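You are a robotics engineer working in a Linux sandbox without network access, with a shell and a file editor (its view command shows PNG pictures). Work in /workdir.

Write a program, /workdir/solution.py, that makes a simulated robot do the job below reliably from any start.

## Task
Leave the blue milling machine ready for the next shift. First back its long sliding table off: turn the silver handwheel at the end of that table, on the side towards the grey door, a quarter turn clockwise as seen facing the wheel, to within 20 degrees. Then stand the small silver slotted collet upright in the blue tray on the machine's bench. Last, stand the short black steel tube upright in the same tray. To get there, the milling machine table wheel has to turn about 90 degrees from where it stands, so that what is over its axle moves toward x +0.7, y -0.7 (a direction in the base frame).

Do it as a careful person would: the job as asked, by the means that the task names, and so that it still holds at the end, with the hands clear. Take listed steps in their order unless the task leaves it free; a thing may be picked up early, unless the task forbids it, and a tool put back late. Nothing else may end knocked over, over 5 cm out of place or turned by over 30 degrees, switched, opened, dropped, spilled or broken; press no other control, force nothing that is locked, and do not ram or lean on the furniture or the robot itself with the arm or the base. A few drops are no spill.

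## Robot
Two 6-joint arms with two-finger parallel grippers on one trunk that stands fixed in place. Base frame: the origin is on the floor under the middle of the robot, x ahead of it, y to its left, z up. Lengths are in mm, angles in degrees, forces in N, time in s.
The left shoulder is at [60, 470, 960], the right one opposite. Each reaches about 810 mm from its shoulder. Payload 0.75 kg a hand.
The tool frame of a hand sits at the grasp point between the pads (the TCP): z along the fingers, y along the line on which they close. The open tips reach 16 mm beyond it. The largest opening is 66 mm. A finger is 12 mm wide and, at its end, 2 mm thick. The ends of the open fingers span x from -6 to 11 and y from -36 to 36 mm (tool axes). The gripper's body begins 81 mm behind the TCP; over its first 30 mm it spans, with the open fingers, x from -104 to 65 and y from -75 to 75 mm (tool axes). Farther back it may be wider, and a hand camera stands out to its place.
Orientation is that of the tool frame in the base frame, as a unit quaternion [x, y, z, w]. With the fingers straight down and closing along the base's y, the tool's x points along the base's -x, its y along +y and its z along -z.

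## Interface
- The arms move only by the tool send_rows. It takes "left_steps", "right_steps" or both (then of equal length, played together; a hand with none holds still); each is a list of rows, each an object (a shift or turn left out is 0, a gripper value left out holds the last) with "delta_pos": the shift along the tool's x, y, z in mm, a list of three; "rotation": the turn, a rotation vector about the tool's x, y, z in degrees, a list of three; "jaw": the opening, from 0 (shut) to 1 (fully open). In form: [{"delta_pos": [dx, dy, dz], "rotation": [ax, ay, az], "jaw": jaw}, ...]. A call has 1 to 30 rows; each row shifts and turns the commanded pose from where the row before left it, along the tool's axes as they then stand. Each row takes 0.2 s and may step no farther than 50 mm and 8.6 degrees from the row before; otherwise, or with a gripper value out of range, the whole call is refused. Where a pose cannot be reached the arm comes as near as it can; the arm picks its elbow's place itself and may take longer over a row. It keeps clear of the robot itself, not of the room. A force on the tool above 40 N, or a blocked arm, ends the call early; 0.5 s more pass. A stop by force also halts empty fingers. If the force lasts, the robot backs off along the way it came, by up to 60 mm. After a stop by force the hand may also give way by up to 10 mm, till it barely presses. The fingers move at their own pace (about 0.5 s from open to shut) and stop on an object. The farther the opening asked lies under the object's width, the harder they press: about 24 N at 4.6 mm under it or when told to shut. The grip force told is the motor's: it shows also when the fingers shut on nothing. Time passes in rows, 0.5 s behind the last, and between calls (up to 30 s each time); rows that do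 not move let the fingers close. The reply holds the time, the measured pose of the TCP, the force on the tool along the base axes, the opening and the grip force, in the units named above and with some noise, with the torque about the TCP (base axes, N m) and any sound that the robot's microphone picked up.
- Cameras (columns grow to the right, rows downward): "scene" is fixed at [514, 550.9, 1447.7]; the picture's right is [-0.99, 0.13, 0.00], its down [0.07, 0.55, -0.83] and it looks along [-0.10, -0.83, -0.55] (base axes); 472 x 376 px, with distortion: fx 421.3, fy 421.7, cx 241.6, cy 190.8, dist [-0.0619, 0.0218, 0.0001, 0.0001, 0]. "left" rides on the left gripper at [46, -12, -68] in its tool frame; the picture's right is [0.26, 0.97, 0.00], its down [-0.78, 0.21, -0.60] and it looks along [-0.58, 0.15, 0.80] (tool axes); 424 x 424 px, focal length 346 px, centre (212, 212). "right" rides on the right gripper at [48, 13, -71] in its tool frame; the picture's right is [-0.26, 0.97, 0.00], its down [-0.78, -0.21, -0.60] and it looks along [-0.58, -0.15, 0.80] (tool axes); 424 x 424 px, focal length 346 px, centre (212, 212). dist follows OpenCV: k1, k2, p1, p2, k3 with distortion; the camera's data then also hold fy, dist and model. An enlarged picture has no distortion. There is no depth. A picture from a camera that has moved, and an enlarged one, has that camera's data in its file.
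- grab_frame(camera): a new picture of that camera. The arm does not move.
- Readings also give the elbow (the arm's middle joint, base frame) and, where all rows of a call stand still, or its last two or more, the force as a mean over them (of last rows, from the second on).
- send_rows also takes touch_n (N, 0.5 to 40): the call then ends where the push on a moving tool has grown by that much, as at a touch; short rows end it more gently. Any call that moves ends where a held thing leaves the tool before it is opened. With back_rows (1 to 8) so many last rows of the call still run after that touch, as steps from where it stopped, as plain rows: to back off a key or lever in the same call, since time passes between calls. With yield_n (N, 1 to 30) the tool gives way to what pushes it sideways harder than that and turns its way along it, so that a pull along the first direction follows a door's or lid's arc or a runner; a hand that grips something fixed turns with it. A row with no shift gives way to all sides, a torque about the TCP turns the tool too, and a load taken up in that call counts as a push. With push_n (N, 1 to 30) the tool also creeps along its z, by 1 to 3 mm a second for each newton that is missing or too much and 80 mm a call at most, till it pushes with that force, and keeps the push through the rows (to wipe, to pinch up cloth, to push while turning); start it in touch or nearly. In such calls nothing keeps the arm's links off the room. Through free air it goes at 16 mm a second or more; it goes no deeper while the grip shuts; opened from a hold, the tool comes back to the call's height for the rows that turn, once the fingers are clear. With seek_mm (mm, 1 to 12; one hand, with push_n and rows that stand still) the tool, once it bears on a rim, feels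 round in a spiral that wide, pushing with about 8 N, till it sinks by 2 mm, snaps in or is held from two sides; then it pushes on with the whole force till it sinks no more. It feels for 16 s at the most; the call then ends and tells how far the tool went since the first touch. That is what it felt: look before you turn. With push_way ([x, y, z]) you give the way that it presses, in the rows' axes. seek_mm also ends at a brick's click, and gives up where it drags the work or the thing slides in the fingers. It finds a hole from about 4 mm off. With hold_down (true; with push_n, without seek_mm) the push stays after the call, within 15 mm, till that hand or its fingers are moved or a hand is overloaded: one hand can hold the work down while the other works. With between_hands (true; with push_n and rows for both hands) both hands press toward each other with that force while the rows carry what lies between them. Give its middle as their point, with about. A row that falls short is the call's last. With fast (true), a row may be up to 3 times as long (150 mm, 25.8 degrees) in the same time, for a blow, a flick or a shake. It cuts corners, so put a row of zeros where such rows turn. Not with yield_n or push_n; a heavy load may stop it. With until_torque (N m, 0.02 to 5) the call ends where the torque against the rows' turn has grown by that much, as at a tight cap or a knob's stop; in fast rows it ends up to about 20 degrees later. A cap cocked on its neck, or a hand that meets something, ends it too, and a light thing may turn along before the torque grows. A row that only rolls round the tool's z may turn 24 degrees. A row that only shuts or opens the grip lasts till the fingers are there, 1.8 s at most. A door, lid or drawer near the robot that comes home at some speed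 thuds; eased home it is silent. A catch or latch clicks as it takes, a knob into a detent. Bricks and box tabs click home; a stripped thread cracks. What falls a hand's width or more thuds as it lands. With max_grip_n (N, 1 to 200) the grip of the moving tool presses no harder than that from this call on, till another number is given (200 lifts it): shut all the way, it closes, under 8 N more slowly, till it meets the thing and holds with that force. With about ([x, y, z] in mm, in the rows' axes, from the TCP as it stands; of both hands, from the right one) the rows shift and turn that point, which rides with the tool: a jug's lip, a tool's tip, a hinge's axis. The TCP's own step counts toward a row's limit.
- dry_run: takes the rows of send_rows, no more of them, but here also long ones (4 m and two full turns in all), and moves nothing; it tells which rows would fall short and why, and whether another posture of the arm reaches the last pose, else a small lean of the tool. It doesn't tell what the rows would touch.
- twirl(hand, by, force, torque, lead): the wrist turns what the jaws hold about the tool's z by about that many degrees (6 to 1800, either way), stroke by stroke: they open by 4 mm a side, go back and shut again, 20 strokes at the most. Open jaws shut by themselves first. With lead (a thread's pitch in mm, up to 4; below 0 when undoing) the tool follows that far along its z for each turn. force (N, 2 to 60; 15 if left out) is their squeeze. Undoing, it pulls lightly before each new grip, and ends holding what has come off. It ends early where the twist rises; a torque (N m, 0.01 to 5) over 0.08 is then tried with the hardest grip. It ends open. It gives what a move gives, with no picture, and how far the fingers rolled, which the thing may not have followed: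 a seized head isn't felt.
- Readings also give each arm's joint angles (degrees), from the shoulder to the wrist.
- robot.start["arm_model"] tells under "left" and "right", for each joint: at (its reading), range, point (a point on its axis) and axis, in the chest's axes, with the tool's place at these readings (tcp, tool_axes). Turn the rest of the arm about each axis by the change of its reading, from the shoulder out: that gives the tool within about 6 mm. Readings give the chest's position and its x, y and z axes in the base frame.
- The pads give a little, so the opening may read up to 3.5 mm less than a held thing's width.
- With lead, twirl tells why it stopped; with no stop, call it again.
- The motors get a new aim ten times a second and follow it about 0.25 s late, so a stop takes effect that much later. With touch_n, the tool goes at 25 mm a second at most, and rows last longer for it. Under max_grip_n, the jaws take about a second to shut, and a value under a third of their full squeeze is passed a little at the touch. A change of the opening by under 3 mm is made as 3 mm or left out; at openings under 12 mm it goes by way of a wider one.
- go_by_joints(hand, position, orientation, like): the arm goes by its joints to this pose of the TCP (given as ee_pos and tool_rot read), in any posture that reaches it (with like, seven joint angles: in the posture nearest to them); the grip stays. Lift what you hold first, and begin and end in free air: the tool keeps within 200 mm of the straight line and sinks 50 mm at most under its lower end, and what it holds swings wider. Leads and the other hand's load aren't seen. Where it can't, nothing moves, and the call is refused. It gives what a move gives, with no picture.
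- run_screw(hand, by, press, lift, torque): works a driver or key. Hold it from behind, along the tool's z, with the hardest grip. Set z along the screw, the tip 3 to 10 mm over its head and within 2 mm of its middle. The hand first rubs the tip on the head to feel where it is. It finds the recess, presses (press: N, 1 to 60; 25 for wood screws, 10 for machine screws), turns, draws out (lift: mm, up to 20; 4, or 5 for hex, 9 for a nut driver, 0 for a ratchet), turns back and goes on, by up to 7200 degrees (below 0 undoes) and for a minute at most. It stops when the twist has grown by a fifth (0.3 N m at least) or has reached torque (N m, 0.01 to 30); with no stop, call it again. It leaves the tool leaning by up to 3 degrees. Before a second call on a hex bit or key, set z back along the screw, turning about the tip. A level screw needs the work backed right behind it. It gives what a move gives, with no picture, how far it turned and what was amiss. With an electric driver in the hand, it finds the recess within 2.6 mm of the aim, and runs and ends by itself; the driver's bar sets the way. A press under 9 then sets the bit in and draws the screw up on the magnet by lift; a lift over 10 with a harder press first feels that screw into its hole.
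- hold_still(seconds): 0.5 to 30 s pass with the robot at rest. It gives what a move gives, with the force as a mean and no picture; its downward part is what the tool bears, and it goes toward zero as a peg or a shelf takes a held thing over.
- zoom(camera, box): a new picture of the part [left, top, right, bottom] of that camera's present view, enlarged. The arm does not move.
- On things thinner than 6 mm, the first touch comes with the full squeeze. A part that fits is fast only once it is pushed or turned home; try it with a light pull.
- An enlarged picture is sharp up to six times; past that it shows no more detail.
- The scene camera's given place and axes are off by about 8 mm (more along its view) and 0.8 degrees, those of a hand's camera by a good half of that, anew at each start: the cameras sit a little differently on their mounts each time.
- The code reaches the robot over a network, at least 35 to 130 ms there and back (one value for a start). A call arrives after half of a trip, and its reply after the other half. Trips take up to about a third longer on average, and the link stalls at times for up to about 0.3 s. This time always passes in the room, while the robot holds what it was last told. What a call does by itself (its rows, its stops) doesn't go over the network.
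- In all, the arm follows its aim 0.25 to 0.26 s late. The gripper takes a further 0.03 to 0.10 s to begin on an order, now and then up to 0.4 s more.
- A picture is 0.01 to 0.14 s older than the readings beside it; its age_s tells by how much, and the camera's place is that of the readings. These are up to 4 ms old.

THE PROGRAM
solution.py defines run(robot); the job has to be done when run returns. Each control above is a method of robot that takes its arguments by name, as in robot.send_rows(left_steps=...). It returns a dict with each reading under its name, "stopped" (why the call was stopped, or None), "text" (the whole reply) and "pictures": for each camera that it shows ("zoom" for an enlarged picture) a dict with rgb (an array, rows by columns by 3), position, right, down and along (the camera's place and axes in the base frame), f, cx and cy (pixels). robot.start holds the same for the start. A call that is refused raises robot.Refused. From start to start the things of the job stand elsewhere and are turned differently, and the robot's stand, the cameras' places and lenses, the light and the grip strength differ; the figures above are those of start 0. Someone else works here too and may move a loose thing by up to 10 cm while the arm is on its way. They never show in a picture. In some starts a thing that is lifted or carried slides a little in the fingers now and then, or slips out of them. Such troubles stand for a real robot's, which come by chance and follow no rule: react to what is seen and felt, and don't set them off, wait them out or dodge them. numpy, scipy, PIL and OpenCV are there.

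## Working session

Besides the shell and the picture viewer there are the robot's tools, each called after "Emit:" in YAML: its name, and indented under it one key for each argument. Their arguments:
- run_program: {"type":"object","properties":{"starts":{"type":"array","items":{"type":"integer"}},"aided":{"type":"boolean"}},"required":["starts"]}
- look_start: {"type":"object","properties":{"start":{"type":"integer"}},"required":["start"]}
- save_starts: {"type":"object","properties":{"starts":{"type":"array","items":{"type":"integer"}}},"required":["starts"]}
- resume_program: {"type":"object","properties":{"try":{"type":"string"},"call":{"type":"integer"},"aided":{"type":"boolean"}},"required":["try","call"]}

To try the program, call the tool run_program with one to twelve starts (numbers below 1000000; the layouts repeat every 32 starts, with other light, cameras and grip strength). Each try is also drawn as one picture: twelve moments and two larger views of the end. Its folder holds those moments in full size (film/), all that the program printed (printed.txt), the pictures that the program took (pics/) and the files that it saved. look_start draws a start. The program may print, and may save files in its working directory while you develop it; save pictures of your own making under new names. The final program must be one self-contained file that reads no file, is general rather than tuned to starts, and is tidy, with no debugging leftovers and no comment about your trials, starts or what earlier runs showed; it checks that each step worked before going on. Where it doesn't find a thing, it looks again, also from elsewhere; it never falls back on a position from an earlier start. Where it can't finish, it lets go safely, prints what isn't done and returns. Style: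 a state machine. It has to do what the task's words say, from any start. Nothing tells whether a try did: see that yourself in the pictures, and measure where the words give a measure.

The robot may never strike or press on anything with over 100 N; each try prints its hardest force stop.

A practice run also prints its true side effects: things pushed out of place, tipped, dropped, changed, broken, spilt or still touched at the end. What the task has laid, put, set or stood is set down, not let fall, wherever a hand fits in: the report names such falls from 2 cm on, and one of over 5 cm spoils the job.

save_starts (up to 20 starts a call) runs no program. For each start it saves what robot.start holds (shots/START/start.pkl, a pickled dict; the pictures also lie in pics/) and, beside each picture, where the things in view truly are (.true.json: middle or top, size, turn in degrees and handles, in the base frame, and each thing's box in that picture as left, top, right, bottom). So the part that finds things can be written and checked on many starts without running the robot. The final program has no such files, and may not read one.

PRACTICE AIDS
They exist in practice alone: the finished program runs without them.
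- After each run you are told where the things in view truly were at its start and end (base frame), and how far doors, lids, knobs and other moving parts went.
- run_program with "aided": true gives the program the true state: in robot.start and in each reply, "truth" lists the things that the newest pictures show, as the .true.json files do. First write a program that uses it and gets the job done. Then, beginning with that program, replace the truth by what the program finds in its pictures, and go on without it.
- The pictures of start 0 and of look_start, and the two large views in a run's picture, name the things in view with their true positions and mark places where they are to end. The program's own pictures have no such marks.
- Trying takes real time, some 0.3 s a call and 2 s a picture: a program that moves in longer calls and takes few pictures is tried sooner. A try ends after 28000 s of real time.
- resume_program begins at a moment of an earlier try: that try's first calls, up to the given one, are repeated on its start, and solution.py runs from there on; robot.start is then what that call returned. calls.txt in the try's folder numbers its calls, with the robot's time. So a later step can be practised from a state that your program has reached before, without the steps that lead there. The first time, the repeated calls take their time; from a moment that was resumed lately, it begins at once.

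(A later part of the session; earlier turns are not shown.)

```bash
cd /workdir/dev; cat p3_models.py p4_find.py
```

```text
# ---------------------------------------------------------------- the mill, its bench and the loose things
# The mill's frame: on the floor under the wheel's hub, y along the axle into the table, z up.

BENCH_Z = 850.0
BENCH_END = ((-518.0, 40.0), (-46.0, 330.0))        # the part of the bench top that faces the robot
HUB = pose((0, 0, 1050), turn([90, 0, 0]))          # the wheel's frame: z out of its face, y up
CRANK_ARM, CRANK_RADIUS, CRANK_END = 46.0, 10.3, 78.0

FOOT = Solid(block((-419, 19), (160, 260), (852, 905), 10))
BASE = Solid(block((-458, 60), (246, 560), (852, 945), 10))
COLUMN = Solid(block((-440, -270), (329, 470), (900, 1700), 9))
BELLOWS = Solid(block((-275, -90), (310, 520), (945, 1000)))
TABLE = Solid(block((-90, 100), (71, 724), (1019, 1079)))
BRACKET = Solid(block((-81, 91), (44, 70), (1020, 1069), 5))
CABINET = Solid(block((-148, 48), (200, 305), (1305, 1560)))
WHEEL = Solid(place(HUB, np.vstack([circle(53.5, -7), circle(57.2, -3), circle(57.2, 5), circle(53.5, 9)])))
MILL_SOLIDS = (FOOT, BASE, COLUMN, BELLOWS, TABLE, BRACKET, CABINET, WHEEL)
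CRANK = Solid(circle(7.5, 12, 20), circle(CRANK_RADIUS, CRANK_END, 20))
CABLE = np.array([(-113, 228, 1305), (-126, 209, 1223), (-148, 180, 1156), (-170, 147, 1089), (-191, 128, 1020),
                  (-214, 115, 961), (-245, 106, 912), (-288, 108, 872), (-332, 122, 857), (-382, 142, 856),
                  (-431, 167, 857), (-490, 194, 863), (-525, 200, 858)], float)
CABLE_RADIUS = 7.0

TRAY_HALF, TRAY_HEIGHT, TRAY_WALL, TRAY_FLOOR = np.array([80.0, 50.0]), 39.5, 3.0, 4.5
TRAY = Solid(rounded_rectangle(*TRAY_HALF, 11, 3), rounded_rectangle(*TRAY_HALF, 11, TRAY_HEIGHT))
TRAY_WALLS = [Solid(block((k * 77, k * 80), (-48, 48), (0, TRAY_HEIGHT))) for k in (1, -1)] + \
             [Solid(block((-78, 78), (k * 47, k * 50), (0, TRAY_HEIGHT))) for k in (1, -1)]
COLLET_BODY = Solid(circle(12.1, 17, 24), circle(12.1, -2, 24), circle(8.8, -17, 24))
TUBE_BODY = Solid(circle(15.1, 30), circle(15.1, -30))


def dark_line(start, end, facing, width, spacing):
    start, end = np.array(start, float), np.array(end, float)
    side = unit(np.cross(end - start, facing)) * width / 2
    return joined([chain([start + s, end + s], DARK, spacing, (start + end) / 2, closed=False) for s in (side, -side)])


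GROOVES = joined([dark_line((x, -25, BENCH_Z), (x, 150, BENCH_Z), UP, 3.4, 10) for x in -375.3 + 143.8 * np.arange(4)]
                 + [dark_line((-515, -29.8, BENCH_Z), (190, -29.8, BENCH_Z), UP, 3.4, 15)])
WHEEL_FACE = joined([chain(place(HUB, circle(40, 1.5)), DARK, 9, HUB[:3, 3]),
                     chain(place(HUB, circle(5.6, 10)), DARK, 4, HUB[:3, 3])])


def table_end_edges(eye):
    parts = [contour(WHEEL, ANY, 7, eye), contour(BRACKET, BLUE, 9, eye), contour(TABLE, ANY, 15, eye)]
    edges = in_sight(only(joined(parts), joined(parts).points[:, 1] < 250), (WHEEL, BRACKET, TABLE), eye)
    return joined([edges, WHEEL_FACE]) if unit(eye - HUB[:3, 3])[1] < -0.3 else edges


def mill_edges(eye):
    parts = [GROOVES] + [contour(solid, BLUE, 12, eye) for solid in (FOOT, BASE, COLUMN)]
    return joined([in_sight(joined(parts), MILL_SOLIDS, eye), table_end_edges(eye)])


def crank_frame(angle):
    """The crank's frame on the mill, at an angle counted anticlockwise as seen facing the wheel."""
    return HUB @ pose(axes=turn([0, 0, angle])) @ pose((CRANK_ARM, 0, 0))


def crank_edges(eye):
    edges = contour(CRANK, ANY, 3, eye)
    edges = only(edges, edges.points[:, 2] > 14)
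    if eye[2] > CRANK_END + 30:
        edges = joined([edges, chain(circle(CRANK_RADIUS - 0.5, CRANK_END), ANY, 4, (0, 0, CRANK_END))])
    return edges


def wheel_edges(angle):
    """The model of the table's end with the crank at the angle."""
    crank = crank_frame(angle)
    handle, body = together((crank_edges, crank)), Solid(place(crank, CRANK.corners))
    return lambda eye: joined([handle(eye), in_sight(table_end_edges(eye), [body], eye)])


TRAY_INNER_RIM = chain(rounded_rectangle(*(TRAY_HALF - TRAY_WALL), 8, TRAY_HEIGHT), DARK, 8, UP * TRAY_HEIGHT)
TRAY_OUTER_RIM = chain(rounded_rectangle(*TRAY_HALF, 11, TRAY_HEIGHT), BRIGHT, 8, UP * TRAY_HEIGHT)


def tray_edges(eye):
    near = (np.cross(TRAY_OUTER_RIM.tangents, UP) * (eye - TRAY_OUTER_RIM.points)).sum(1) > 0
    return joined([contour(TRAY, BLUE, 4, eye), TRAY_INNER_RIM, only(TRAY_OUTER_RIM, near)])


SLOT_SIDES = circle(1, 0, 6)
COLLET_FACE = joined([chain(circle(2.4, 17), DARK, 1.5, UP * 17)]
                     + [dark_line(side * 3.5 + UP * 17, side * 11.5 + UP * 17, UP, 1.1, 2.7) for side in SLOT_SIDES])
COLLET_SLOTS = [dark_line(side * 12.2 + UP * 17, side * 12.2 - UP * 8, side, 1.1, 3.5) for side in SLOT_SIDES]
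COLLET_RIM = chain(circle(12.1, 17), ANY, 2.5, UP * 17)
COLLET_FOOT = chain(circle(8.8, -17), ANY, 2.5, UP * -17)
TUBE_BORE = chain(circle(9, 30), DARK, 3, UP * 30)
TUBE_RIM = chain(circle(15.1, 30), BRIGHT, 4, UP * 30)


def near_side(rim, eye):
    return only(rim, (rim.outward * (eye - rim.points)).sum(1) > 0)


def collet_edges(eye):
    parts = [contour(COLLET_BODY, ANY, 2, eye)]
    if unit(eye - UP * 17)[2] > 0.2:
        parts += [COLLET_FACE, near_side(COLLET_RIM, eye)]
    if unit(eye + UP * 17)[2] < -0.2:
        parts.append(near_side(COLLET_FOOT, eye))
    return joined(parts + [slot for side, slot in zip(SLOT_SIDES, COLLET_SLOTS) if unit(eye - side * 12) @ side > 0.3])


def tube_edges(eye):
    parts = [contour(TUBE_BODY, DARK, 2.5, eye)]
    for end in (1, -1):
        if unit(eye * [1, 1, end] - UP * 30)[2] > 0.2:
            face = joined([TUBE_BORE, near_side(TUBE_RIM, eye)])
            parts.append(face._replace(points=face.points * [1, 1, end]))
    return joined(parts)


# A thing's frame lies in its middle, with z toward its top. It is gripped at the height `hold` in that frame.
# `spins` are the turns about z that look different; `ends` are the turns about x that leave it the same.
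Thing = namedtuple("Thing", "name radius height hold body edges spins ends")
COLLET = Thing("collet", 12.0, 34.0, 8.0, COLLET_BODY, collet_edges, (0, 12, 24, 36, 48), (0,))
TUBE = Thing("tube", 16.0, 60.0, 12.0, TUBE_BODY, tube_edges, (0,), (0, 180))


def fingers(opening, padding=0.0):
    """The two fingers in the tool's frame."""
    tip = block((-2 - padding, 8 + padding), (-0.4 - padding, 1.2 + padding), (15 + padding,))
    root = np.array([(-21, 4.7, -40), (19.4, 4.7, -40), (19.4, 24.6, -40), (-21, 15, -40)])
    if padding:
        root = np.vstack([block((-27, 27), (3.5, 28), (-44,)), block((-30, 30), (5, 30), (-64,))])
    return [Solid((np.vstack([tip, root]) + [0, opening / 2, 0]) * [1, k, 1]) for k in (1, -1)]


def finger_edges(opening):
    solids = fingers(opening)

    def model(eye):
        edges = joined([contour(solid, DARK, 1.0, eye) for solid in solids])
        return only(edges, edges.points[:, 2] > -20)
    return model


# ---------------------------------------------------------------- finding things in a picture

SCENE_CAMERA_SD = (8, 8, 8, 0.8, 0.8, 0.8)
HAND_CAMERA_SD = (4, 4, 4, 2, 2, 2)
NO_FIT = Fit(None, None, 0.0, 0.0)
AT_HUB = pose(HUB[:3, 3])


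def slid(view, frame, shift):
    """The frame moved level so that its origin's image moves by the shift."""
    eye, ray = view.camera[:3, 3], view.ray(view.pixels(frame[:3, 3]) + shift)
    if abs(ray[2]) < 0.1:
        return frame
    return pose(eye + ray * (frame[2, 3] - eye[2]) / ray[2], frame[:3, :3])


def best_apart(scored, count, distance, angle=360.0):
    """The best of (score, frame) pairs, leaving out those that repeat a better one."""
    chosen = []
    for score, frame in sorted(scored, key=lambda pair: -pair[0]):
        if score > 0 and all(np.linalg.norm(frame[:3, 3] - other[:3, 3]) > distance
                             or np.linalg.norm(turn_of(frame[:3, :3].T @ other[:3, :3])) > angle for other in chosen):
            chosen.append(frame)
            if len(chosen) == count:
                break
    return chosen


def best_fit(fits, least_share=0.0):
    return max((fit for fit in fits if fit.share >= least_share), key=lambda fit: fit.score, default=NO_FIT)


def track(view, model, frames, reach, thing_sd, camera_sd=(0,) * 6, least_share=0.3):
    """The best fit of a thing that is within `reach` mm of where the frames, which differ in spin, have it."""
    origin = frames[0][:3, 3]
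    ray = origin - view.camera[:3, 3]
    count = int(reach / np.linalg.norm(ray) / 0.035 + 0.5)
    scored = []
    for frame, k in itertools.product(frames, range(-count, count + 1)):
        guess = nudged(frame, ray * 0.035 * k)
        score, shift = view.scan(model, guess, reach * view.scale(origin), least_share)
        scored.append((score, view.shifted(guess, shift)))
    return best_fit([view.fit(model, pose(origin, found[:3, :3]), thing_sd, camera_sd, found, (9, 6, 4, 3, 3, 2, 2))
                     for found in best_apart(scored, 4, 3, 10)], least_share)


def search(view, model, guesses, reach, thing_sd, keep=6, angle=360.0, least_share=0.45):
    """Scans within `reach` mm of each guess, fits the most promising and gives the best fit."""
    scored = []
    for guess in guesses:
        if view.shows(view.pixels(guess[:3, 3]), -reach * view.scale(guess[:3, 3])):
            score, shift = view.scan(model, guess, reach * view.scale(guess[:3, 3]), least_share)
            scored.append((score, slid(view, guess, shift)))
    fits = []
    for frame in best_apart(scored, keep, 8, angle):
        _, shift = view.scan(model, frame, 8, least_share)
        fits.append(view.fit(model, frame, thing_sd, toward=view.shifted(frame, shift)))
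    return best_fit(fits, least_share)


def find_mill(view, shoulders):
    """The mill's pose, searched wherever an arm could reach both its wheel and its bench."""
    scored = []
    for x, y in itertools.product(range(200, 1100, 80), range(-1000, 1001, 80)):
        hub = np.array([x, y, HUB[2, 3]])
        if not view.shows(view.pixels(hub), -20) or min(np.linalg.norm(hub - s) for s in shoulders) > 950:
            continue
        for yaw in range(0, 360, 10):
            mill = pose((x, y, 0), turn([0, 0, yaw]))
            if min(np.linalg.norm(place(mill, (-350, 60, BENCH_Z)) - s) for s in shoulders) < 800 \
                    and place(mill, (-100, 400, 0))[0] > 300:
                score, shift = view.scan(table_end_edges, mill, 50 * view.scale(hub))
                scored.append((score, slid(view, mill @ AT_HUB, shift) @ inverse(AT_HUB)))
    rescored = []
    for mill in best_apart(scored, 16, 30, 12):
        for yaw in range(-8, 9, 2):
            guess = nudged(mill, spin=(0, 0, yaw))
            score, shift = view.scan(mill_edges, guess, 10, 0.15)
            rescored.append((score, slid(view, guess @ AT_HUB, shift) @ inverse(AT_HUB)))
    fits = [view.fit(mill_edges, mill, (30, 30, 0, 0, 0, 3), SCENE_CAMERA_SD, reaches=(8, 6, 5, 4, 3, 3, 2, 2))
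            for mill in best_apart(rescored, 6, 10, 1.5)]
    return best_fit(fits)


def bench_spots(step):
    """Places on the free top of the bench's end, in the mill's frame."""
    (x0, x1), (y0, y1) = BENCH_END
    spots = np.array(list(itertools.product(np.arange(x0 + step / 2, x1, step),
                                            np.arange(y0 + step / 2, y1, step), [BENCH_Z])))
    return spots[np.minimum(FOOT.distance(spots + UP * 20), BASE.distance(spots + UP * 20)) > -step / 2]


def find_tray(view, mill):
    guesses = [mill @ pose(spot, turn([0, 0, yaw])) for spot in bench_spots(70) if spot[1] < 160
               for yaw in range(0, 180, 6)]
    return search(view, tray_edges, guesses, 45, (15, 15, 1, 0.5, 0.5, 5), angle=4, least_share=0.3)


def find_crank(view, mill, angles):
    """The score and the angle of the crank."""
    scores = np.array([view.scan(crank_edges, mill @ crank_frame(angle), 1)[0] for angle in angles])
    peak = np.abs(angles - angles[np.argmax(scores)]) < 6
    return scores.max(), np.average(angles[peak], weights=np.maximum(scores[peak] - 0.7 * scores.max(), 1e-9))


def spun(thing, frame):
    return [frame @ pose(axes=turn([0, 0, spin])) for spin in thing.spins]


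def standing(thing, foot, end=0):
    return pose(foot + UP * thing.height / 2, turn([end, 0, 0]))


def lying(thing, foot, azimuth):
    """The thing on its side, with its top toward the azimuth."""
    return pose(foot + UP * thing.body.corners[:, 0].max(), aim(azimuth, 90))


def find_thing(view, thing, feet, enough):
    """The best fit of the thing near one of the feet's places: upright or, if that scores too little, fallen."""
    guesses = [frame for foot in feet for frame in spun(thing, standing(thing, foot))]
    upright = search(view, thing.edges, guesses, 45, (10, 10, 2, 1, 1, 10), angle=10)
    if upright.score >= enough or view.scale(feet[0]) < 0.8:
        return upright
    guesses = [lying(thing, foot, azimuth) for foot in feet for azimuth in range(0, 360 // len(thing.ends), 15)]
    guesses += [standing(thing, foot, 180) for foot in feet if 180 not in thing.ends]
    rough = search(view, thing.edges, guesses, 45, (10, 10, 2, 4, 4, 8), keep=12, angle=20)
    if rough.pose is None:
        return upright
    return best_fit([upright, track(view, thing.edges, spun(thing, rough.pose), 3, (5, 5, 2, 4, 4, 4))])
```

```bash
cd /workdir/dev; cat p5_arm.py p6_room.py
```

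```text
# ---------------------------------------------------------------- the arms
# Joints: swing about the upright, rise of the upper arm, elbow (0 is straight), forearm twist, wrist bend, roll.

FULL_OPENING = 66.0
PAD = np.array([2.5, 0.0, 4.0])         # where a thing's axis should cross between the pads, in the tool's frame
JOINT_RANGE = np.array([(-110, 14, 18, -150, 14, -160), (110, 135, 150, 150, 118, 160)], float)
JOINT_LAG = np.array([(0.1, -0.1, -0.7, -1.2, -0.4, 0.4),       # command minus reading of a joint that falls
                      (0.4, 2.2, 0.1, -0.9, 0.05, 0.7)])        # and of one that grows
JOINT_GIVE = np.array([1.0, 1.0, 1.0, 3.0, 3.0, 3.0])           # how soft the joints are against each other


class Setback(Exception):
    """A step did not work; the state machine decides how to go on."""


def tool_at(point, axes):
    return pose(point - axes @ PAD, axes)


def backed(tool, distance):
    return tool @ pose(UP * -distance)


def raised(frame, height):
    return pose(UP * height) @ frame


def link_axes(swing, slope):
    """Axes of a link with z along it, for arrays of its swing and of its slope above the level."""
    return turn(np.outer(swing, UP)) @ turn(np.outer(90 - slope, (0, 1, 0)))


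@functools.cache
def hand_balls(side, opening):
    """The hand as balls (x, y, z, radius) in the tool's frame."""
    camera_y = 14 if side == "right" else -14
    balls = [(54, camera_y, -80, 15), (38, camera_y, -88, 12), (-82, 7, -121, 25), (-82, -7, -121, 25),
             (-48, 0, -125, 16), (-18, 0, -90, 22), (18, 0, -90, 22), (0, 0, -122, 33), (0, 0, -160, 37),
             (0, 0, -200, 38)] + [(0, y, -82, 21) for y in (-60, -35, 35, 60)]
    for back, k, edge in itertools.product((2, 12, 25, 40, 57, 72), (1, -1), (1, -1)):
        radius = max(0.8 + 0.165 * back, 2.5)
        half_width = 5 + 0.3 * min(back, 62) - 0.7 * radius
        balls.append((3 - 0.06 * back + edge * half_width, k * (opening / 2 + 0.8 + 0.25 * back), 15 - back, radius))
    return np.array(balls, float)


class Arm:
    """One arm. Tool poses given to it and taken from it are true ones: the readings corrected by what was seen."""

    def __init__(self, robot, side):
        start = robot.start
        self.robot, self.side = robot, side
        points = np.array(start["arm_model"][side]["point"])
        self.shoulder = points[1] + start["chest position"]
        self.upper, self.fore = np.linalg.norm(points[3] - points[1]), np.linalg.norm(points[5] - points[3])
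        self.hand = np.linalg.norm(start["arm_model"][side]["tcp"] - points[5])
        self.take_readings(start)
        self.command, self.lag = self.reading, JOINT_LAG.copy()
        self.given_mount = inverse(self.reading) @ given_camera(start["pictures"][side])
        self.mount, self.mount_score = self.given_mount, 0.0
        self.error = np.eye(4)
        self.first_azimuth = self.azimuth(self.reading[:3, 3])

    def take_readings(self, reply):
        axes = Rotation.from_quat(reply[self.side + "_tool_rot"]).as_matrix()
        self.reading = pose(reply[self.side + "_ee_pos"], axes)
        self.opening = reply[self.side + "_opening"]
        self.gripping = self.opening > 3 and reply[self.side + "_grasp_force"] > 4

    @property
    def tool(self):
        return self.reading @ self.error

    @property
    def posture(self):
        return self.solve(self.reading)[0]

    def azimuth(self, point):
        return heading(point - self.shoulder)

    def solve(self, readings):
        readings = np.reshape(readings, (-1, 4, 4))
        span = readings[:, :3, 3] - self.hand * readings[:, :3, 2] - self.shoulder
        length = np.linalg.norm(span, axis=1)
        spread = (self.upper ** 2 + length ** 2 - self.fore ** 2) / (2 * self.upper * length)
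        fold = (length ** 2 - self.upper ** 2 - self.fore ** 2) / (2 * self.upper * self.fore)
        swing, rise, elbow = np.degrees([np.arctan2(span[:, 1], span[:, 0]),
                                         np.arcsin(span[:, 2] / length) + np.arccos(np.clip(spread, -1, 1)),
                                         np.arccos(np.clip(fold, -1, 1))])
        wrist = link_axes(swing, rise - elbow).transpose(0, 2, 1) @ readings[:, :3, :3]
        return np.c_[swing, rise, elbow, np.degrees(np.c_[np.arctan2(wrist[:, 1, 2], wrist[:, 0, 2]),
                                                          np.arccos(np.clip(wrist[:, 2, 2], -1, 1)),
                                                          np.arctan2(wrist[:, 2, 1], -wrist[:, 2, 0])])]

    def joints(self, tools):
        return self.solve(np.asarray(tools) @ inverse(self.error))

    def forward(self, joints):
        """Readings, elbows and wrists for an array of joint angles."""
        swing, rise, elbow, twist, bend, roll = np.reshape(joints, (-1, 6)).T
        forearm = link_axes(swing, rise - elbow)
        axes = forearm @ link_axes(twist, 90 - bend) @ turn(np.outer(roll, UP))
        elbows = self.shoulder + self.upper * link_axes(swing, rise)[:, :, 2]
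        wrists = elbows + self.fore * forearm[:, :, 2]
        return poses(wrists + self.hand * axes[:, :, 2], axes), elbows, wrists

    def strain(self, joints):
        """How awkward each posture is: high with a straight elbow or wrist, infinite out of range."""
        _, rise, elbow, twist, bend, roll = joints.T
        strain = (34 / (elbow + 1)) ** 3 + (18 / (bend + 1)) ** 3 + (twist / 130) ** 2 + (roll / 150) ** 4
        out = self.upper * np.cos(np.radians(rise)) + self.fore * np.cos(np.radians(rise - elbow))
        possible = ((joints > JOINT_RANGE[0]) & (joints < JOINT_RANGE[1])).all(1) & (out > 120)
        return np.where(possible, strain + 3 * np.maximum(1 - out / 230, 0), np.inf)

    def balls(self, joints, opening):
        """True tool poses, and centres and radii of balls that cover the hand and the links, for each posture."""
        readings, elbows, wrists = self.forward(joints)
        tools, hand = readings @ self.error, hand_balls(self.side, round(opening))
        links = [elbows + (wrists - elbows) * k / 6 for k in range(6)]
        links += [self.shoulder + (elbows - self.shoulder) * k / 4 for k in range(4)]
        centres = np.concatenate([carried(tools, hand[:, :3]), np.stack(links, axis=1)], axis=1)
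        return tools, centres, np.r_[hand[:, 3], np.full(len(links), 38.0)]

    def body(self, joints=None):
        _, centres, radii = self.balls(self.posture if joints is None else joints, self.opening)
        return Balls(centres[0], radii)

    def swing(self, start, end, spacing=22.0, degrees=5.5):
        """Postures from one posture to another, with every joint moving evenly."""
        tools = self.forward(np.linspace(start, end, 5))[0]
        length = np.linalg.norm(np.diff(tools[:, :3, 3], axis=0), axis=1).max() * 4
        angle = np.linalg.norm(turn_of(tools[1:, :3, :3] @ tools[:-1, :3, :3].transpose(0, 2, 1)), axis=1).max() * 4
        count = int(max(length / spacing, angle / degrees, np.abs(end - start).max() / degrees / 1.5)) + 1
        return np.linspace(start, end, count + 1)[1:]

    def straight(self, goal, spacing):
        """Postures that take the tool to the goal on a straight line."""
        start = self.tool
        shift, twist = (goal - start)[:3, 3], turn_of(goal[:3, :3] @ start[:3, :3].T)
        count = int(max(np.linalg.norm(shift) / spacing, np.linalg.norm(twist) / 3)) + 1
        share = np.arange(1, count + 1)[:, None] / count
        return self.joints(poses(start[:3, 3] + share * shift, turn(share * twist) @ start[:3, :3]))

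    def send(self, rows, **options):
        reply = self.robot.send_rows(**{self.side + "_steps": rows}, **options)
        self.take_readings(reply)
        return reply

    def play(self, path, push=0.0, learn=True):
        """Takes the joints along the path, leading each by its lag. Gives why it ended early, or None."""
        last = self.solve(self.command)[0]
        lead, leads, commands = last - self.posture, [], []
        for step, joints, extra in zip(np.diff(path, axis=0, prepend=[self.posture]), path,
                                       np.broadcast_to(push, np.shape(path))):
            lead = np.clip(lead + 12 * step, *self.lag)
            leads.append(lead)
            commands += list(self.swing(last, joints + lead + extra, 42, 8))
            last = commands[-1]
        commands = self.forward(commands + [last])[0]
        for first in range(0, len(commands), 30):
            rows = []
            for command in commands[first:first + 30]:
                step = inverse(self.command) @ command
                rows.append({"delta_pos": step[:3, 3].tolist(), "rotation": turn_of(step[:3, :3]).tolist()})
                self.command = command
            reply = self.send(rows)
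            if reply["stopped"]:
                self.command = self.reading
                return reply["stopped"]
            if "short by" in reply["text"]:
                nearest = np.argmin(np.linalg.norm(path - self.posture, axis=1))
                self.command = self.forward(self.posture + leads[nearest])[0][0]
                return "out of reach"
        if learn:
            miss = np.clip(path[-1] - self.posture, -1, 1)
            dragged = np.abs(self.lag - lead) < 0.02
            self.lag += np.where(dragged, 0.7, 0.4) * miss * dragged.any(0)
            self.lag[1] = np.maximum(self.lag[1], self.lag[0] + 0.1)
        return None

    def glide(self, goal, spacing=9.0, learn=True):
        path = self.straight(goal, spacing)
        if path[:, 2].min() < 8 or np.abs(np.diff(path, axis=0, prepend=[self.posture])).max() > 45:
            raise Setback("the %s arm cannot go there on a straight line" % self.side)
        return self.play(path, learn=learn)

    def relax(self):
        """Takes the push out of the joints, so that friction alone holds them."""
        lead = self.solve(self.command)[0] - self.posture
        self.play([self.posture], push=self.lag.mean(0) - np.clip(lead, *self.lag), learn=False)

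    def leaning(self, joints, direction):
        """The lead of the joints that pushes the tool along the direction, for each mm that it would give."""
        tips = self.forward(np.vstack([joints, joints + 0.1 * np.eye(6)]))[0][:, :3, 3]
        leverage = (tips[1:] - tips[0]) @ direction / 0.1
        return JOINT_GIVE * leverage / (JOINT_GIVE @ leverage ** 2)

    def set_jaws(self, opening, squeeze=200):
        rows = [{"jaw": float(np.clip(opening / FULL_OPENING, 0, 1))}] + [{"delta_pos": [0, 0, 0]}] * 2
        if self.send(rows, max_grip_n=squeeze)["stopped"]:
            self.command = self.reading

    def picture(self):
        return self.robot.grab_frame(camera=self.side)["pictures"][self.side]

    def view(self, picture):
        """The picture as a view from where the camera truly is."""
        self.reading = given_camera(picture) @ inverse(self.given_mount)
        if self.mount_score < 0.85 and self.opening > 60:
            self.calibrate_mount(picture)
        return View(picture, self.tool @ self.mount, [(self.tool, fingers(self.opening, 1.5))], self.tool)

    def adopt(self, camera):
        """Learns the hand's error from where its camera was found to be."""
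        self.error = inverse(self.reading) @ camera @ inverse(self.mount)

    def calibrate_mount(self, picture):
        """Finds how the camera sits on the hand from where it sees the fingertips."""
        view, model = View(picture, self.given_mount), finger_edges(self.opening)
        guesses = [pose(self.given_mount[:3, 2] * depth) for depth in np.arange(-12, 12.1, 0.5)]
        (_, shift), guess = max(((view.scan(model, guess, 50), guess) for guess in guesses), key=lambda s: s[0][0])
        guess = nudged(guess, self.given_mount[:3, :2] @ shift / view.scale(UP * 10))
        fit = view.fit(model, guess, (3, 3, 3, 0.5, 0.5, 0.5), reaches=(8, 6, 4, 3, 2, 2))
        if fit.score > max(self.mount_score, 0.5):
            self.mount, self.mount_score = inverse(fit.pose) @ self.given_mount, fit.score


# ---------------------------------------------------------------- what is where, and the ways through it

STAND = np.array([(-200, -610, 0), (180, 610, 835)], float)
BENCH = np.array([(-518, -46, 0), (200, 950, BENCH_Z)], float)
MILL_BOXES = np.array([(s.corners.min(0), s.corners.max(0)) for s in MILL_SOLIDS] + [
    ((-25, 0, 1025), (25, 50, 1075)),           # the wheel's shaft
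    ((-105, 130, 1079), (40, 230, 1160)),       # the tool clamped on the table
    ((-172, 185, 1110), (-90, 215, 1125)),      # its rod
    ((-125, 260, 945), (130, 560, 1170)),       # the saddle and the vice
    ((-275, 280, 1300), (100, 520, 1700)),      # the head
], float)
MARGIN = 25.0                           # room wanted on the way
GRAZE = 3.0                             # by how much the balls may overstate the hand


def to_boxes(points, boxes):
    beyond = np.maximum(boxes[:, 0] - points[..., None, :], points[..., None, :] - boxes[:, 1])
    return (np.linalg.norm(np.maximum(beyond, 0), axis=-1) + np.minimum(beyond.max(-1), 0)).min(-1)


def to_line(points, corners):
    steps, offsets = np.diff(corners, axis=0), points[..., None, :] - corners[:-1]
    share = np.clip((offsets * steps).sum(-1) / (steps ** 2).sum(-1), 0, 1)
    return np.linalg.norm(offsets - share[..., None] * steps, axis=-1).min(-1)


def to_cylinder(points, radius, low, high):
    across = np.hypot(points[..., 0], points[..., 1]) - radius
    along = np.maximum(low - points[..., 2], points[..., 2] - high)
    return np.hypot(np.maximum(across, 0), np.maximum(along, 0)) + np.minimum(np.maximum(across, along), 0)


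def to_tray_walls(points):
    beyond = np.abs(points[..., :2]) - (TRAY_HALF - 11)
    across = np.linalg.norm(np.maximum(beyond, 0), axis=-1) + np.minimum(beyond.max(-1), 0) - 11
    across = np.abs(across + TRAY_WALL / 2) - TRAY_WALL / 2
    above = points[..., 2] - TRAY_HEIGHT
    return np.where(above > 0, np.hypot(np.maximum(across, 0), above), across)


Load = namedtuple("Load", "thing grip")     # grip: the thing's frame in the tool's frame
Stage = namedtuple("Stage", "joints opening load", defaults=[None])


class Room:
    """The present belief about the mill, the crank, the tray and the loose things."""

    def __init__(self, arms):
        self.arms = arms
        self.mill = self.crank = self.tray = None
        self.things = {}
        self.scene_error = np.eye(4)        # takes the scene camera from its given place to its true one

    def shift(self, change):
        self.mill, self.scene_error = change @ self.mill, change @ self.scene_error
        self.tray = None if self.tray is None else change @ self.tray
        self.things = {thing: change @ frame for thing, frame in self.things.items()}

    def in_tray(self, point):
        return self.tray is not None and (np.abs(place(inverse(self.tray), point)[:2]) < TRAY_HALF).all()

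    def stands_in_tray(self, thing):
        frame = self.things[thing]
        return self.in_tray(frame[:3, 3]) and max(frame[2, 2] * np.cos(np.radians(thing.ends))) > 0.95

    def put(self, what, frame, eye):
        """Notes where the tray or a thing was seen from the eye, and rests it on what lies under it."""
        at, level = frame[:3, 3], turn(UP * heading(frame[:3, 0]))
        if what == "tray":
            self.tray = pose((*at[:2], BENCH_Z), level)
            return
        axes = frame[:3, :3] if abs(frame[2, 2]) < 0.9 else level @ turn([180 * (frame[2, 2] < 0), 0, 0])
        height = BENCH_Z + TRAY_FLOOR * self.in_tray(at) - (what.body.corners @ axes[2]).min()
        self.things[what] = pose(at + (eye - at) * (height - at[2]) / (eye - at)[2], axes)

    def screens(self, leave_out=()):
        """What may stand between a camera and what it looks at."""
        screens = [] if "wheel" in leave_out else [(self.mill, MILL_SOLIDS)]
        if self.tray is not None and "tray" not in leave_out:
            screens.append((self.tray, TRAY_WALLS))
        return screens + [(frame, [thing.body]) for thing, frame in self.things.items() if thing not in leave_out]

    def hidden(self, point, eyes, leave_out=()):
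        """Whether the point is hidden from each of the eyes."""
        return np.any([solid.hides(place(inverse(where), eyes), place(inverse(where), point))
                       for where, solids in self.screens(leave_out) for solid in solids], axis=0)

    def distance(self, points, leave_out=()):
        """From the points to everything except the bench top and the robot."""
        on_mill = place(inverse(self.mill), points)
        result = np.minimum(to_boxes(on_mill, MILL_BOXES), to_line(on_mill, CABLE) - CABLE_RADIUS)
        if "crank" not in leave_out:
            if self.crank is None:
                frame, radius = HUB, CRANK_ARM + CRANK_RADIUS
            else:
                frame, radius = crank_frame(self.crank), CRANK_RADIUS
            result = np.minimum(result, to_cylinder(place(inverse(frame), on_mill), radius, 0, CRANK_END))
        if self.tray is not None:
            result = np.minimum(result, to_tray_walls(place(inverse(self.tray), points)))
        for thing, frame in self.things.items():
            if thing not in leave_out:
                local = place(inverse(frame), points)
                result = np.minimum(result, to_cylinder(local, thing.radius, -thing.height / 2, thing.height / 2))
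        return result

    def clearance(self, arm, joints, opening, load=None, leave_out=(), travelling=False):
        """The room left round the arm and its load in each posture. Fingertips may come close to the bench.

        On its way the arm also keeps off the other arm, and above whatever may stand on the bench.
        """
        tools, centres, radii = arm.balls(joints, opening)
        if load:
            leave_out = tuple(leave_out) + (load.thing,)
        on_mill = place(inverse(self.mill), centres)
        gaps = np.minimum(self.distance(centres, leave_out), to_boxes(centres, STAND[None]))
        gaps = np.minimum(gaps, to_boxes(on_mill, BENCH[None]) + 8 * (radii < 4))
        if travelling:
            gaps = np.minimum(gaps, to_boxes(on_mill, BENCH[None] + UP * (TUBE.height - 10)))
            for other in (other.body() for other in self.arms if other is not arm):
                big = other.radii > 12
                apart = np.linalg.norm(centres[:, :, None] - other.centres[big], axis=-1) - other.radii[big]
                gaps = np.minimum(gaps, apart.min(-1) - 15)
        gaps = (gaps - radii).min(1)
        if load:
            reach = load.thing.height / 2 - load.thing.radius * 0.6
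            core = carried(tools, place(load.grip, np.linspace(-reach, reach, 4)[:, None] * UP))
            gaps = np.minimum(gaps, self.distance(core, leave_out).min(1) - load.thing.radius)
        return gaps

    def cheapest(self, arm, stages, bias=0.0, limit=np.inf, **options):
        """The cost and index of the least awkward choice; each stage holds a posture for each choice."""
        cost = bias + np.max([arm.strain(stage.joints) for stage in stages], axis=0)
        cost[np.ptp([stage.joints[:, 3] for stage in stages], axis=0) > 70] = np.inf
        order, best = np.argsort(cost), (np.inf, 0)
        for batch in np.array_split(order, len(order) // 150 + 1):
            for stage in stages:
                batch = batch[cost[batch] < min(limit, best[0])]
                if len(batch):
                    room = self.clearance(arm, stage.joints[batch], stage.opening, stage.load, **options)
                    cost[batch] += np.where(room > -GRAZE, 5 * np.exp(-np.maximum(room, -GRAZE) / 6), np.inf)
            best = min([best, *zip(cost[batch], batch)])
        return best

    def route(self, arm, goal, load=None):
        """Postures along the shortest way to the goal that keeps clear, or None."""
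        start = arm.tool
        outward = unit(((start + goal)[:3, 3] / 2 - arm.shoulder) * [1, 1, 0])
        stops = [pose(arm.shoulder + outward * reach + UP * 130, aim(heading(outward), 20)) for reach in (300, 420)]
        for tool, back, lift, pull in itertools.product((start, goal), (0, 60), (0, 50, 130), (0, 100, 220)):
            if back or lift or pull:
                inward = unit((arm.shoulder - tool[:3, 3]) * [1, 1, 0])
                stops.append(nudged(backed(tool, back), UP * lift + inward * pull))
        stops = arm.joints([start, goal] + stops)
        places = arm.forward(stops)[0][:, :3, 3]
        room = self.clearance(arm, stops, arm.opening, load, travelling=True)
        lengths = np.linalg.norm(places[:, None] - places, axis=-1) + 0.5 * np.abs(stops[:, None] - stops).max(-1)

        @functools.cache
        def spare(i, j):
            path = arm.swing(stops[i], stops[j], 15, 6)
            from_ends = np.linalg.norm(arm.forward(path)[0][:, None, :3, 3] - places[:2], axis=-1)
            wanted = np.minimum((room[:2] - 2 + 0.2 * from_ends).min(1), MARGIN)
            return (self.clearance(arm, path, arm.opening, load, travelling=True) - wanted).min()

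        usable = 2 + np.flatnonzero((np.isfinite(arm.strain(stops)) & (room > 5))[2:])
        ways = [(0, 1)] + [(0, k, 1) for k in usable] + [(0, i, j, 1) for i, j in itertools.permutations(usable, 2)]
        ways.sort(key=lambda way: sum(lengths[leg] + 15 for leg in zip(way, way[1:])))
        for allowed, way in itertools.product((0, -8), ways):
            legs = list(zip(way, way[1:]))
            if all(spare(*leg) >= allowed for leg in sorted(legs, key=lambda leg: min(leg) > 1)):
                return np.vstack([[*arm.swing(stops[i], stops[j]), stops[j]] for i, j in legs])
        return None
```

```bash
cd /workdir/dev; cat p7_plan.py; cat log.py; cat /workdir/tools/ft.py; ls /workdir /workdir/runs /workdir/tools /workdir/dev
```

```text
# ---------------------------------------------------------------- choosing grips, places and viewpoints

CRANK_HOLD = 63.0                       # where along the crank it is gripped
CRANK_CREEP = 0.12                      # mm that it rolls toward the fingertips for each degree that it turns
LEANS = sorted([*range(10, 71, 5), -30, -40, -50, -60, 80, 90, 110, 135], key=lambda lean: abs(lean - 22))
TRAY_SPOTS = np.array(list(itertools.product(np.linspace(-54, 54, 13), np.linspace(-27, 27, 7), [TRAY_FLOOR])))

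Choice = namedtuple("Choice", "cost tool")
Plan = namedtuple("Plan", "cost arm grip pick place")


def approach_opening(thing):
    return 2 * thing.radius + 22


def release_opening(thing):
    return 2 * thing.radius + 14


def all_round(frames, tool):
    """The tool, given in a thing's frame, carried round the z axis of each of the frames."""
    spins = poses(np.zeros((48, 3)), turn(np.outer(np.arange(48) * 7.5, UP)))
    return (np.reshape(frames, (-1, 1, 4, 4)) @ spins @ tool).reshape(-1, 4, 4)


def aligned(tool, grip, frame):
    """The pose nearest to the tool's in which the gripped thing's middle and axis are those of the frame."""
    axis = (tool @ grip)[:3, 2]
    wanted = frame[:3, 2] * np.sign(axis @ frame[:3, 2])
    axes = turn(unit(np.cross(axis, wanted)) * angle_between(axis, wanted)) @ tool[:3, :3]
    return pose(frame[:3, 3] - axes @ grip[:3, 3], axes)


def grips(thing):
    """Ways to hold the thing, each with how much it is disliked."""
    for shallow, lean in itertools.product((0, 1), LEANS):
        height = (thing.hold + 3 * shallow) * (1 if abs(lean) < 80 else 0.5 if abs(lean) <= 90 else -0.3)
        tool = backed(tool_at(UP * height, aim(0, lean)), 4 * shallow)
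        yield inverse(tool), min(((abs(lean) - 22) / 30) ** 2, 4) + 2.5 * shallow


def choose_pick(room, arm, thing, grip, limit=np.inf):
    frames = [room.things[thing] @ pose(axes=turn([end, 0, 0])) for end in thing.ends]
    tools = all_round(frames, inverse(grip))
    stages = [Stage(arm.joints(stage), approach_opening(thing))
              for stage in (tools, backed(tools, 20), backed(tools, 40), backed(tools, 70))]
    stages += [Stage(arm.joints(raised(tools, height)), 2 * thing.radius) for height in (20, 45)]
    blind = room.hidden(room.things[thing][:3, 3], carried(backed(tools, 30), [arm.mount[:3, 3]])[:, 0], [thing])
    cost, k = room.cheapest(arm, stages, 2.0 * blind, limit, leave_out=[thing])
    return Choice(cost, tools[k])


def choose_place(room, arm, load, targets, dislikes, limit=np.inf):
    """The best tool pose in which the load rests in one of the target frames."""
    thing, tools = load.thing, all_round(targets, inverse(load.grip))
    bias = np.repeat(dislikes, len(tools) // len(targets))
    open_ = bias + arm.strain(arm.joints(tools)) < limit
    if not open_.any():
        return Choice(np.inf, None)
    tools = tools[open_]
    stages = [Stage(arm.joints(tools), release_opening(thing), load)]
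    stages += [Stage(arm.joints(backed(tools, back)), release_opening(thing)) for back in (20, 40, 70)]
    stages += [Stage(arm.joints(raised(tools, height)), 2 * thing.radius, load) for height in (25, 55)]
    cost, k = room.cheapest(arm, stages, bias[open_], limit, leave_out=[thing])
    return Choice(cost, tools[k])


def tray_targets(room, thing):
    """Frames of the thing standing in the tray, and how much each is disliked: the middle is left for the other."""
    frames = [standing(thing, foot) for foot in place(room.tray, TRAY_SPOTS)]
    return np.array(frames), ((np.abs(TRAY_SPOTS[:, 0]) - 32) / 28) ** 2


def bench_targets(room, thing):
    """Frames on the bench from which the thing can be taken anew: standing, or else lying with its top to an arm."""
    frames, dislikes = [], []
    for spot in bench_spots(35):
        foot = place(room.mill, spot)
        if (spot[:2] > BENCH[0, :2] + 55).all() and not room.in_tray(foot):
            arm = min(room.arms, key=lambda arm: np.linalg.norm(foot - arm.shoulder))
            cramped = 4 * np.exp(-room.distance(foot + UP * 30, [thing]) / 60)
            frames += [standing(thing, foot), lying(thing, foot, arm.azimuth(foot) + 180)]
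            dislikes += [cramped, cramped + 8]
    return np.array(frames), np.array(dislikes)


def plan_move(room, thing, targets, dislikes):
    """The best way to pick the thing up and rest it in one of the target frames, or None."""
    best = Plan(np.inf, None, None, None, None)
    for (grip, dislike), arm in itertools.product(grips(thing), room.arms):
        pick = choose_pick(room, arm, thing, grip, best.cost - dislike)
        cost = dislike + pick.cost
        if cost < best.cost:
            put = choose_place(room, arm, Load(thing, grip), targets, dislikes, best.cost - cost)
            if cost + put.cost < best.cost:
                best = Plan(cost + put.cost, arm, grip, pick.tool, put.tool)
    return best if best.arm else None


def choose_vantage(room, arm, point, distance, side, load=None, leave_out=()):
    """A tool pose from which the hand's camera sees the point, as nearly as may be from the given side."""
    sidelong, pitch, farther, row = np.array(list(itertools.product(
        range(-60, 61, 10), range(-30, 81, 10), (1.0, 1.3, 1.7), (-0.3,) if load else (-0.2, 0.2)))).T
    axes = link_axes(arm.azimuth(point) + sidelong, pitch - 90)
    rays = (axes @ unit(arm.mount[:3, 2] + row[:, None] * arm.mount[:3, 1])[..., None])[..., 0]
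    eyes = point - rays * distance * farther[:, None]
    tools = poses(eyes - axes @ arm.mount[:3, 3], axes)
    bias = 8 * (1 + rays @ unit(side)) + 4 * (farther - 1) + 3 * row + 8 * room.hidden(point, eyes, leave_out)
    cost, k = room.cheapest(arm, [Stage(arm.joints(tools), FULL_OPENING, load)], bias, travelling=True)
    return Choice(cost, tools[k])


def crank_point(room, angle):
    return place(room.mill @ crank_frame(angle), UP * CRANK_HOLD)


def crank_paths(room, arm, joints, angles):
    """For postures that hold the crank at the first angle, those that hold it at each of the angles.

    Elbow and forearm keep still: a nearly straight elbow that folds makes the arm feel a force that is not there.
    """
    moving, axle = [0, 1, 4, 5], room.mill[:3, 1]

    def held(postures, creep):
        tools = arm.forward(postures)[0] @ arm.error
        return np.c_[carried(tools, [PAD + UP * creep])[:, 0], 100 * tools[:, :3, 1] @ axle]

    start, paths = held(joints, 0), [joints]
    for angle in angles[1:]:
        joints, creep = joints.copy(), CRANK_CREEP * abs(angle - angles[0])
        wanted = start + np.r_[crank_point(room, angle) - crank_point(room, angles[0]), 0]
        for _ in range(4):
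            now = held(joints, creep)
            slopes = np.stack([held(joints + 0.1 * np.eye(6)[k], creep) - now for k in moving], axis=2) / 0.1
            joints[:, moving] += np.clip(np.linalg.pinv(slopes) @ (wanted - now)[..., None], -12, 12)[..., 0]
        joints[np.linalg.norm(held(joints, creep) - wanted, axis=1) > 1, 2] = 0
        paths.append(joints)
    return np.array(paths)


def plan_stroke(room, arms, end):
    """The arm and the tool pose at the crank that best take it on to the angle."""
    point, axle, options = crank_point(room, room.crank), room.mill[:3, 1], []
    for arm in arms:
        tools = []
        for sidelong, pitch, flip in itertools.product(range(-45, 46, 5), range(30, 116, 5), (1, -1)):
            along = aim(arm.azimuth(point) + sidelong, pitch)[:, 2]
            across = unit(np.cross(axle, along)) * flip
            tools.append(tool_at(point, np.c_[np.cross(across, along), across, along]))
        tools = np.array(tools)
        tools = tools[np.isfinite(arm.strain(arm.joints(tools)))]
        if len(tools):
            paths = crank_paths(room, arm, arm.joints(tools), np.linspace(room.crank, end, 4))
            ends = arm.forward(paths[-1])[0] @ arm.error
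            stages = [*paths, arm.joints(backed(tools, 60)), arm.joints(backed(ends, 60))]
            bias = 2 * (tools[:, :3, 2] @ axle) ** 2 + 3 * (tools[:, :3, 0] @ axle > 0) + (paths[0, :, 3] / 80) ** 2
            cost, k = room.cheapest(arm, [Stage(joints, FULL_OPENING) for joints in stages], bias,
                                    leave_out=["crank"], travelling=True)
            options.append((cost, arm, tools[k]))
    cost, arm, hold = min(options, key=lambda option: option[0], default=(np.inf, None, None))
    if not np.isfinite(cost):
        raise Setback("no arm can hold the crank through its turn")
    return arm, hold


import time, pickle
np.set_printoptions(suppress=True,precision=1,linewidth=220)
_LOG=open('log.txt','w'); _N=[0]; _TRUTH={}; _T0=time.process_time()
def _p(*a): print(*a,file=_LOG,flush=True)
_send=Arm.send
def _s2(self,rows,**k):
    r=_send(self,rows,**k); now=[t.get('now') for t in r.get('truth',[]) if 'table wheel' in t['name']]
    for t in r.get('truth',[]): _TRUTH[t['name']]=t
    notes=[l[:110] for l in r['text'].split('\n') if not l.startswith(('time','left_','right_','chest','right joints','left joints','stops so far'))]
    _p('      t',r['time'],self.side[0],len(rows),'at',self.tool[:3,3],'q',self.posture.round(),'lead',self.solve(self.command)[0]-self.posture,'F',np.round(r[self.side+'_ft_force']),self.opening,r[self.side+'_grasp_force'],now or '',notes or '')
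    if r['stopped']: print('  stop:',r['time'],r['stopped'][:70],self.posture.round())
    return r
Arm.send=_s2
def _draw(view,model,fit,name,prior=None):
    im=cv2.resize(((view.rgb/255.)**.75*255).astype(np.uint8),None,fx=1.5,fy=1.5,interpolation=cv2.INTER_CUBIC)
    col=[(255,60,60),(255,255,0),(0,255,255),(0,255,0)]
    if fit.pose is not None:
        _,px,n,k,_=view.project(model,fit.pose,fit.camera)
        for p,kk in zip(px,k): cv2.circle(im,tuple(np.round(((p+.5)*1.5-.5)*8).astype(int).tolist()),7,col[kk],-1,cv2.LINE_AA,3)
    _N[0]+=1; cv2.putText(im,'%d %s %.2f/%.2f'%(_N[0],name,fit.score,fit.share),(3,15),0,.55,(255,255,0),1,cv2.LINE_AA)
    cv2.imwrite('f%03d.jpg'%_N[0],im[...,::-1],[1,85])
_track,_search=track,search
def track(view,model,frames,reach,*a,**k):
    f=_track(view,model,frames,reach,*a,**k); _draw(view,model,f,model.__name__)
    _CASES.append(('track',_N[0],view.pic,view.camera,view.pivot,model.__name__,frames[0],reach,f))
    if f.pose is None: _p('    #%d track'%_N[0],model.__name__,'none'); return f
    d=f.camera@inverse(view.camera)
    _p('    #%d track'%_N[0],model.__name__,'%.2f/%.2f'%(f.score,f.share),'at',f.pose[:3,3],'moved',(f.pose-frames[0])[:3,3],turn_of(f.pose[:3,:3]@frames[0][:3,:3].T),'hand',place(d,view.pivot)-view.pivot,turn_of(d[:3,:3])); return f
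def search(view,model,*a,**k):
    f=_search(view,model,*a,**k); _draw(view,model,f,model.__name__)
    _CASES.append(('search',_N[0],view.pic,view.camera,view.pivot,model.__name__,None,None,f))
    _p('    #%d search'%_N[0],model.__name__,'%.2f/%.2f'%(f.score,f.share),'' if f.pose is None else (f.pose[:3,3],f.pose[:3,2].round(2))); return f
_CASES=[]
_vi=View.__init__
def _vi2(self,picture,*a,**k): _vi(self,picture,*a,**k); self.pic=picture
View.__init__=_vi2
_fc=find_crank
def find_crank(view,mill,angles):
    s,a=_fc(view,mill,angles); _draw(view,crank_edges,Fit(mill@crank_frame(a),view.camera,s,1),'crank'); _p('    #%d crank %.2f %.1f'%(_N[0],s,a)); return s,a
def _wrap(name):
    f=getattr(Job,name)
    def g(self):
        a=self.arm; _p(name.upper(),'cpu %.0f'%(time.process_time()-_T0),'err',a.error[:3,3],turn_of(a.error[:3,:3]),'mount %.2f'%a.mount_score)
        try: r=f(self)
        except Setback as e: _p('  SETBACK',e); raise
        if name=='find_mill': _p('  mill',self.room.mill[:3,3],heading(self.room.mill[:3,0]))
        if name=='plan': _p('  plan %.1f'%self.move.cost,self.arm.side,'lean %.0f'%angle_between(-self.move.pick[:3,2],UP),self.arm.joints(self.move.pick),self.arm.joints(self.move.place))
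        return r
    setattr(Job,name,g)
for _s in State:
    if _s is not State.DONE: _wrap(_s.name.lower())
def run(robot):
    j=Job(robot)
    try: j.run()
    finally:
        r=j.room
        print('end: setbacks',sum(j.setbacks.values()),'cpu %.0f'%(time.process_time()-_T0),{t.name:f[:3,3].round() for t,f in r.things.items()})
        pickle.dump([c[:-1]+(tuple(c[-1]),) for c in _CASES if KEEP],open('cases.pkl','wb'))
KEEP=True
import sys,cv2,numpy as np
d=sys.argv[1]; ns=[int(a) for a in sys.argv[2:]]
ims=[cv2.imread(f'/workdir/runs/{d}/f{n:03d}.jpg') for n in ns]; ims=[i for i in ims if i is not None]
cols=2 if len(ims)<=4 else 3 if len(ims)<=9 else 4
sc=1 if len(ims)<=4 else .85 if len(ims)<=9 else .66
ims=[cv2.resize(i,None,fx=sc,fy=sc,interpolation=cv2.INTER_AREA) for i in ims]
h=max(i.shape[0] for i in ims);w=max(i.shape[1] for i in ims); M=np.zeros((h*((len(ims)+cols-1)//cols),w*cols,3),np.uint8)
for k,i in enumerate(ims): M[h*(k//cols):h*(k//cols)+i.shape[0],w*(k%cols):w*(k%cols)+i.shape[1]]=i
cv2.imwrite('/workdir/view/t.png',M)
/workdir:
__pycache__
dev
pics
runs
shots
solution.py
start0
tools
view

/workdir/dev:
build.sh
bundle.py
dbg.py
e1.py
e2.py
e3.py
e4.py
e5.py
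exp_common.py
kin.py
log.py
old
p1_geom.py
p2_vision.py
p3_models.py
p4_find.py
p5_arm.py
p6_room.py
p7_plan.py
p8_job.py
t1.py
t10.py
t11.py
t2.py
t3.py
t4.py
t5.py
t6.py
t7.py
t8.py
t9.py

/workdir/runs:
002_start1
004_start3
004_start4
004_start7
005_start3
005_start4
006_start15
006_start16
006_start2
006_start35
006_start6
006_start9
007_start9
008_start9
009_start9
010_start16
010_start3
010_start9
011_start9
012_start6
012_start9
013_start6
013_start9
014_start22
014_start30
014_start6
014_start9

/workdir/tools:
ba.py
ft.py
g.py
lib.py
mosaic.py
stitch.py
survey.py
tile.py
```

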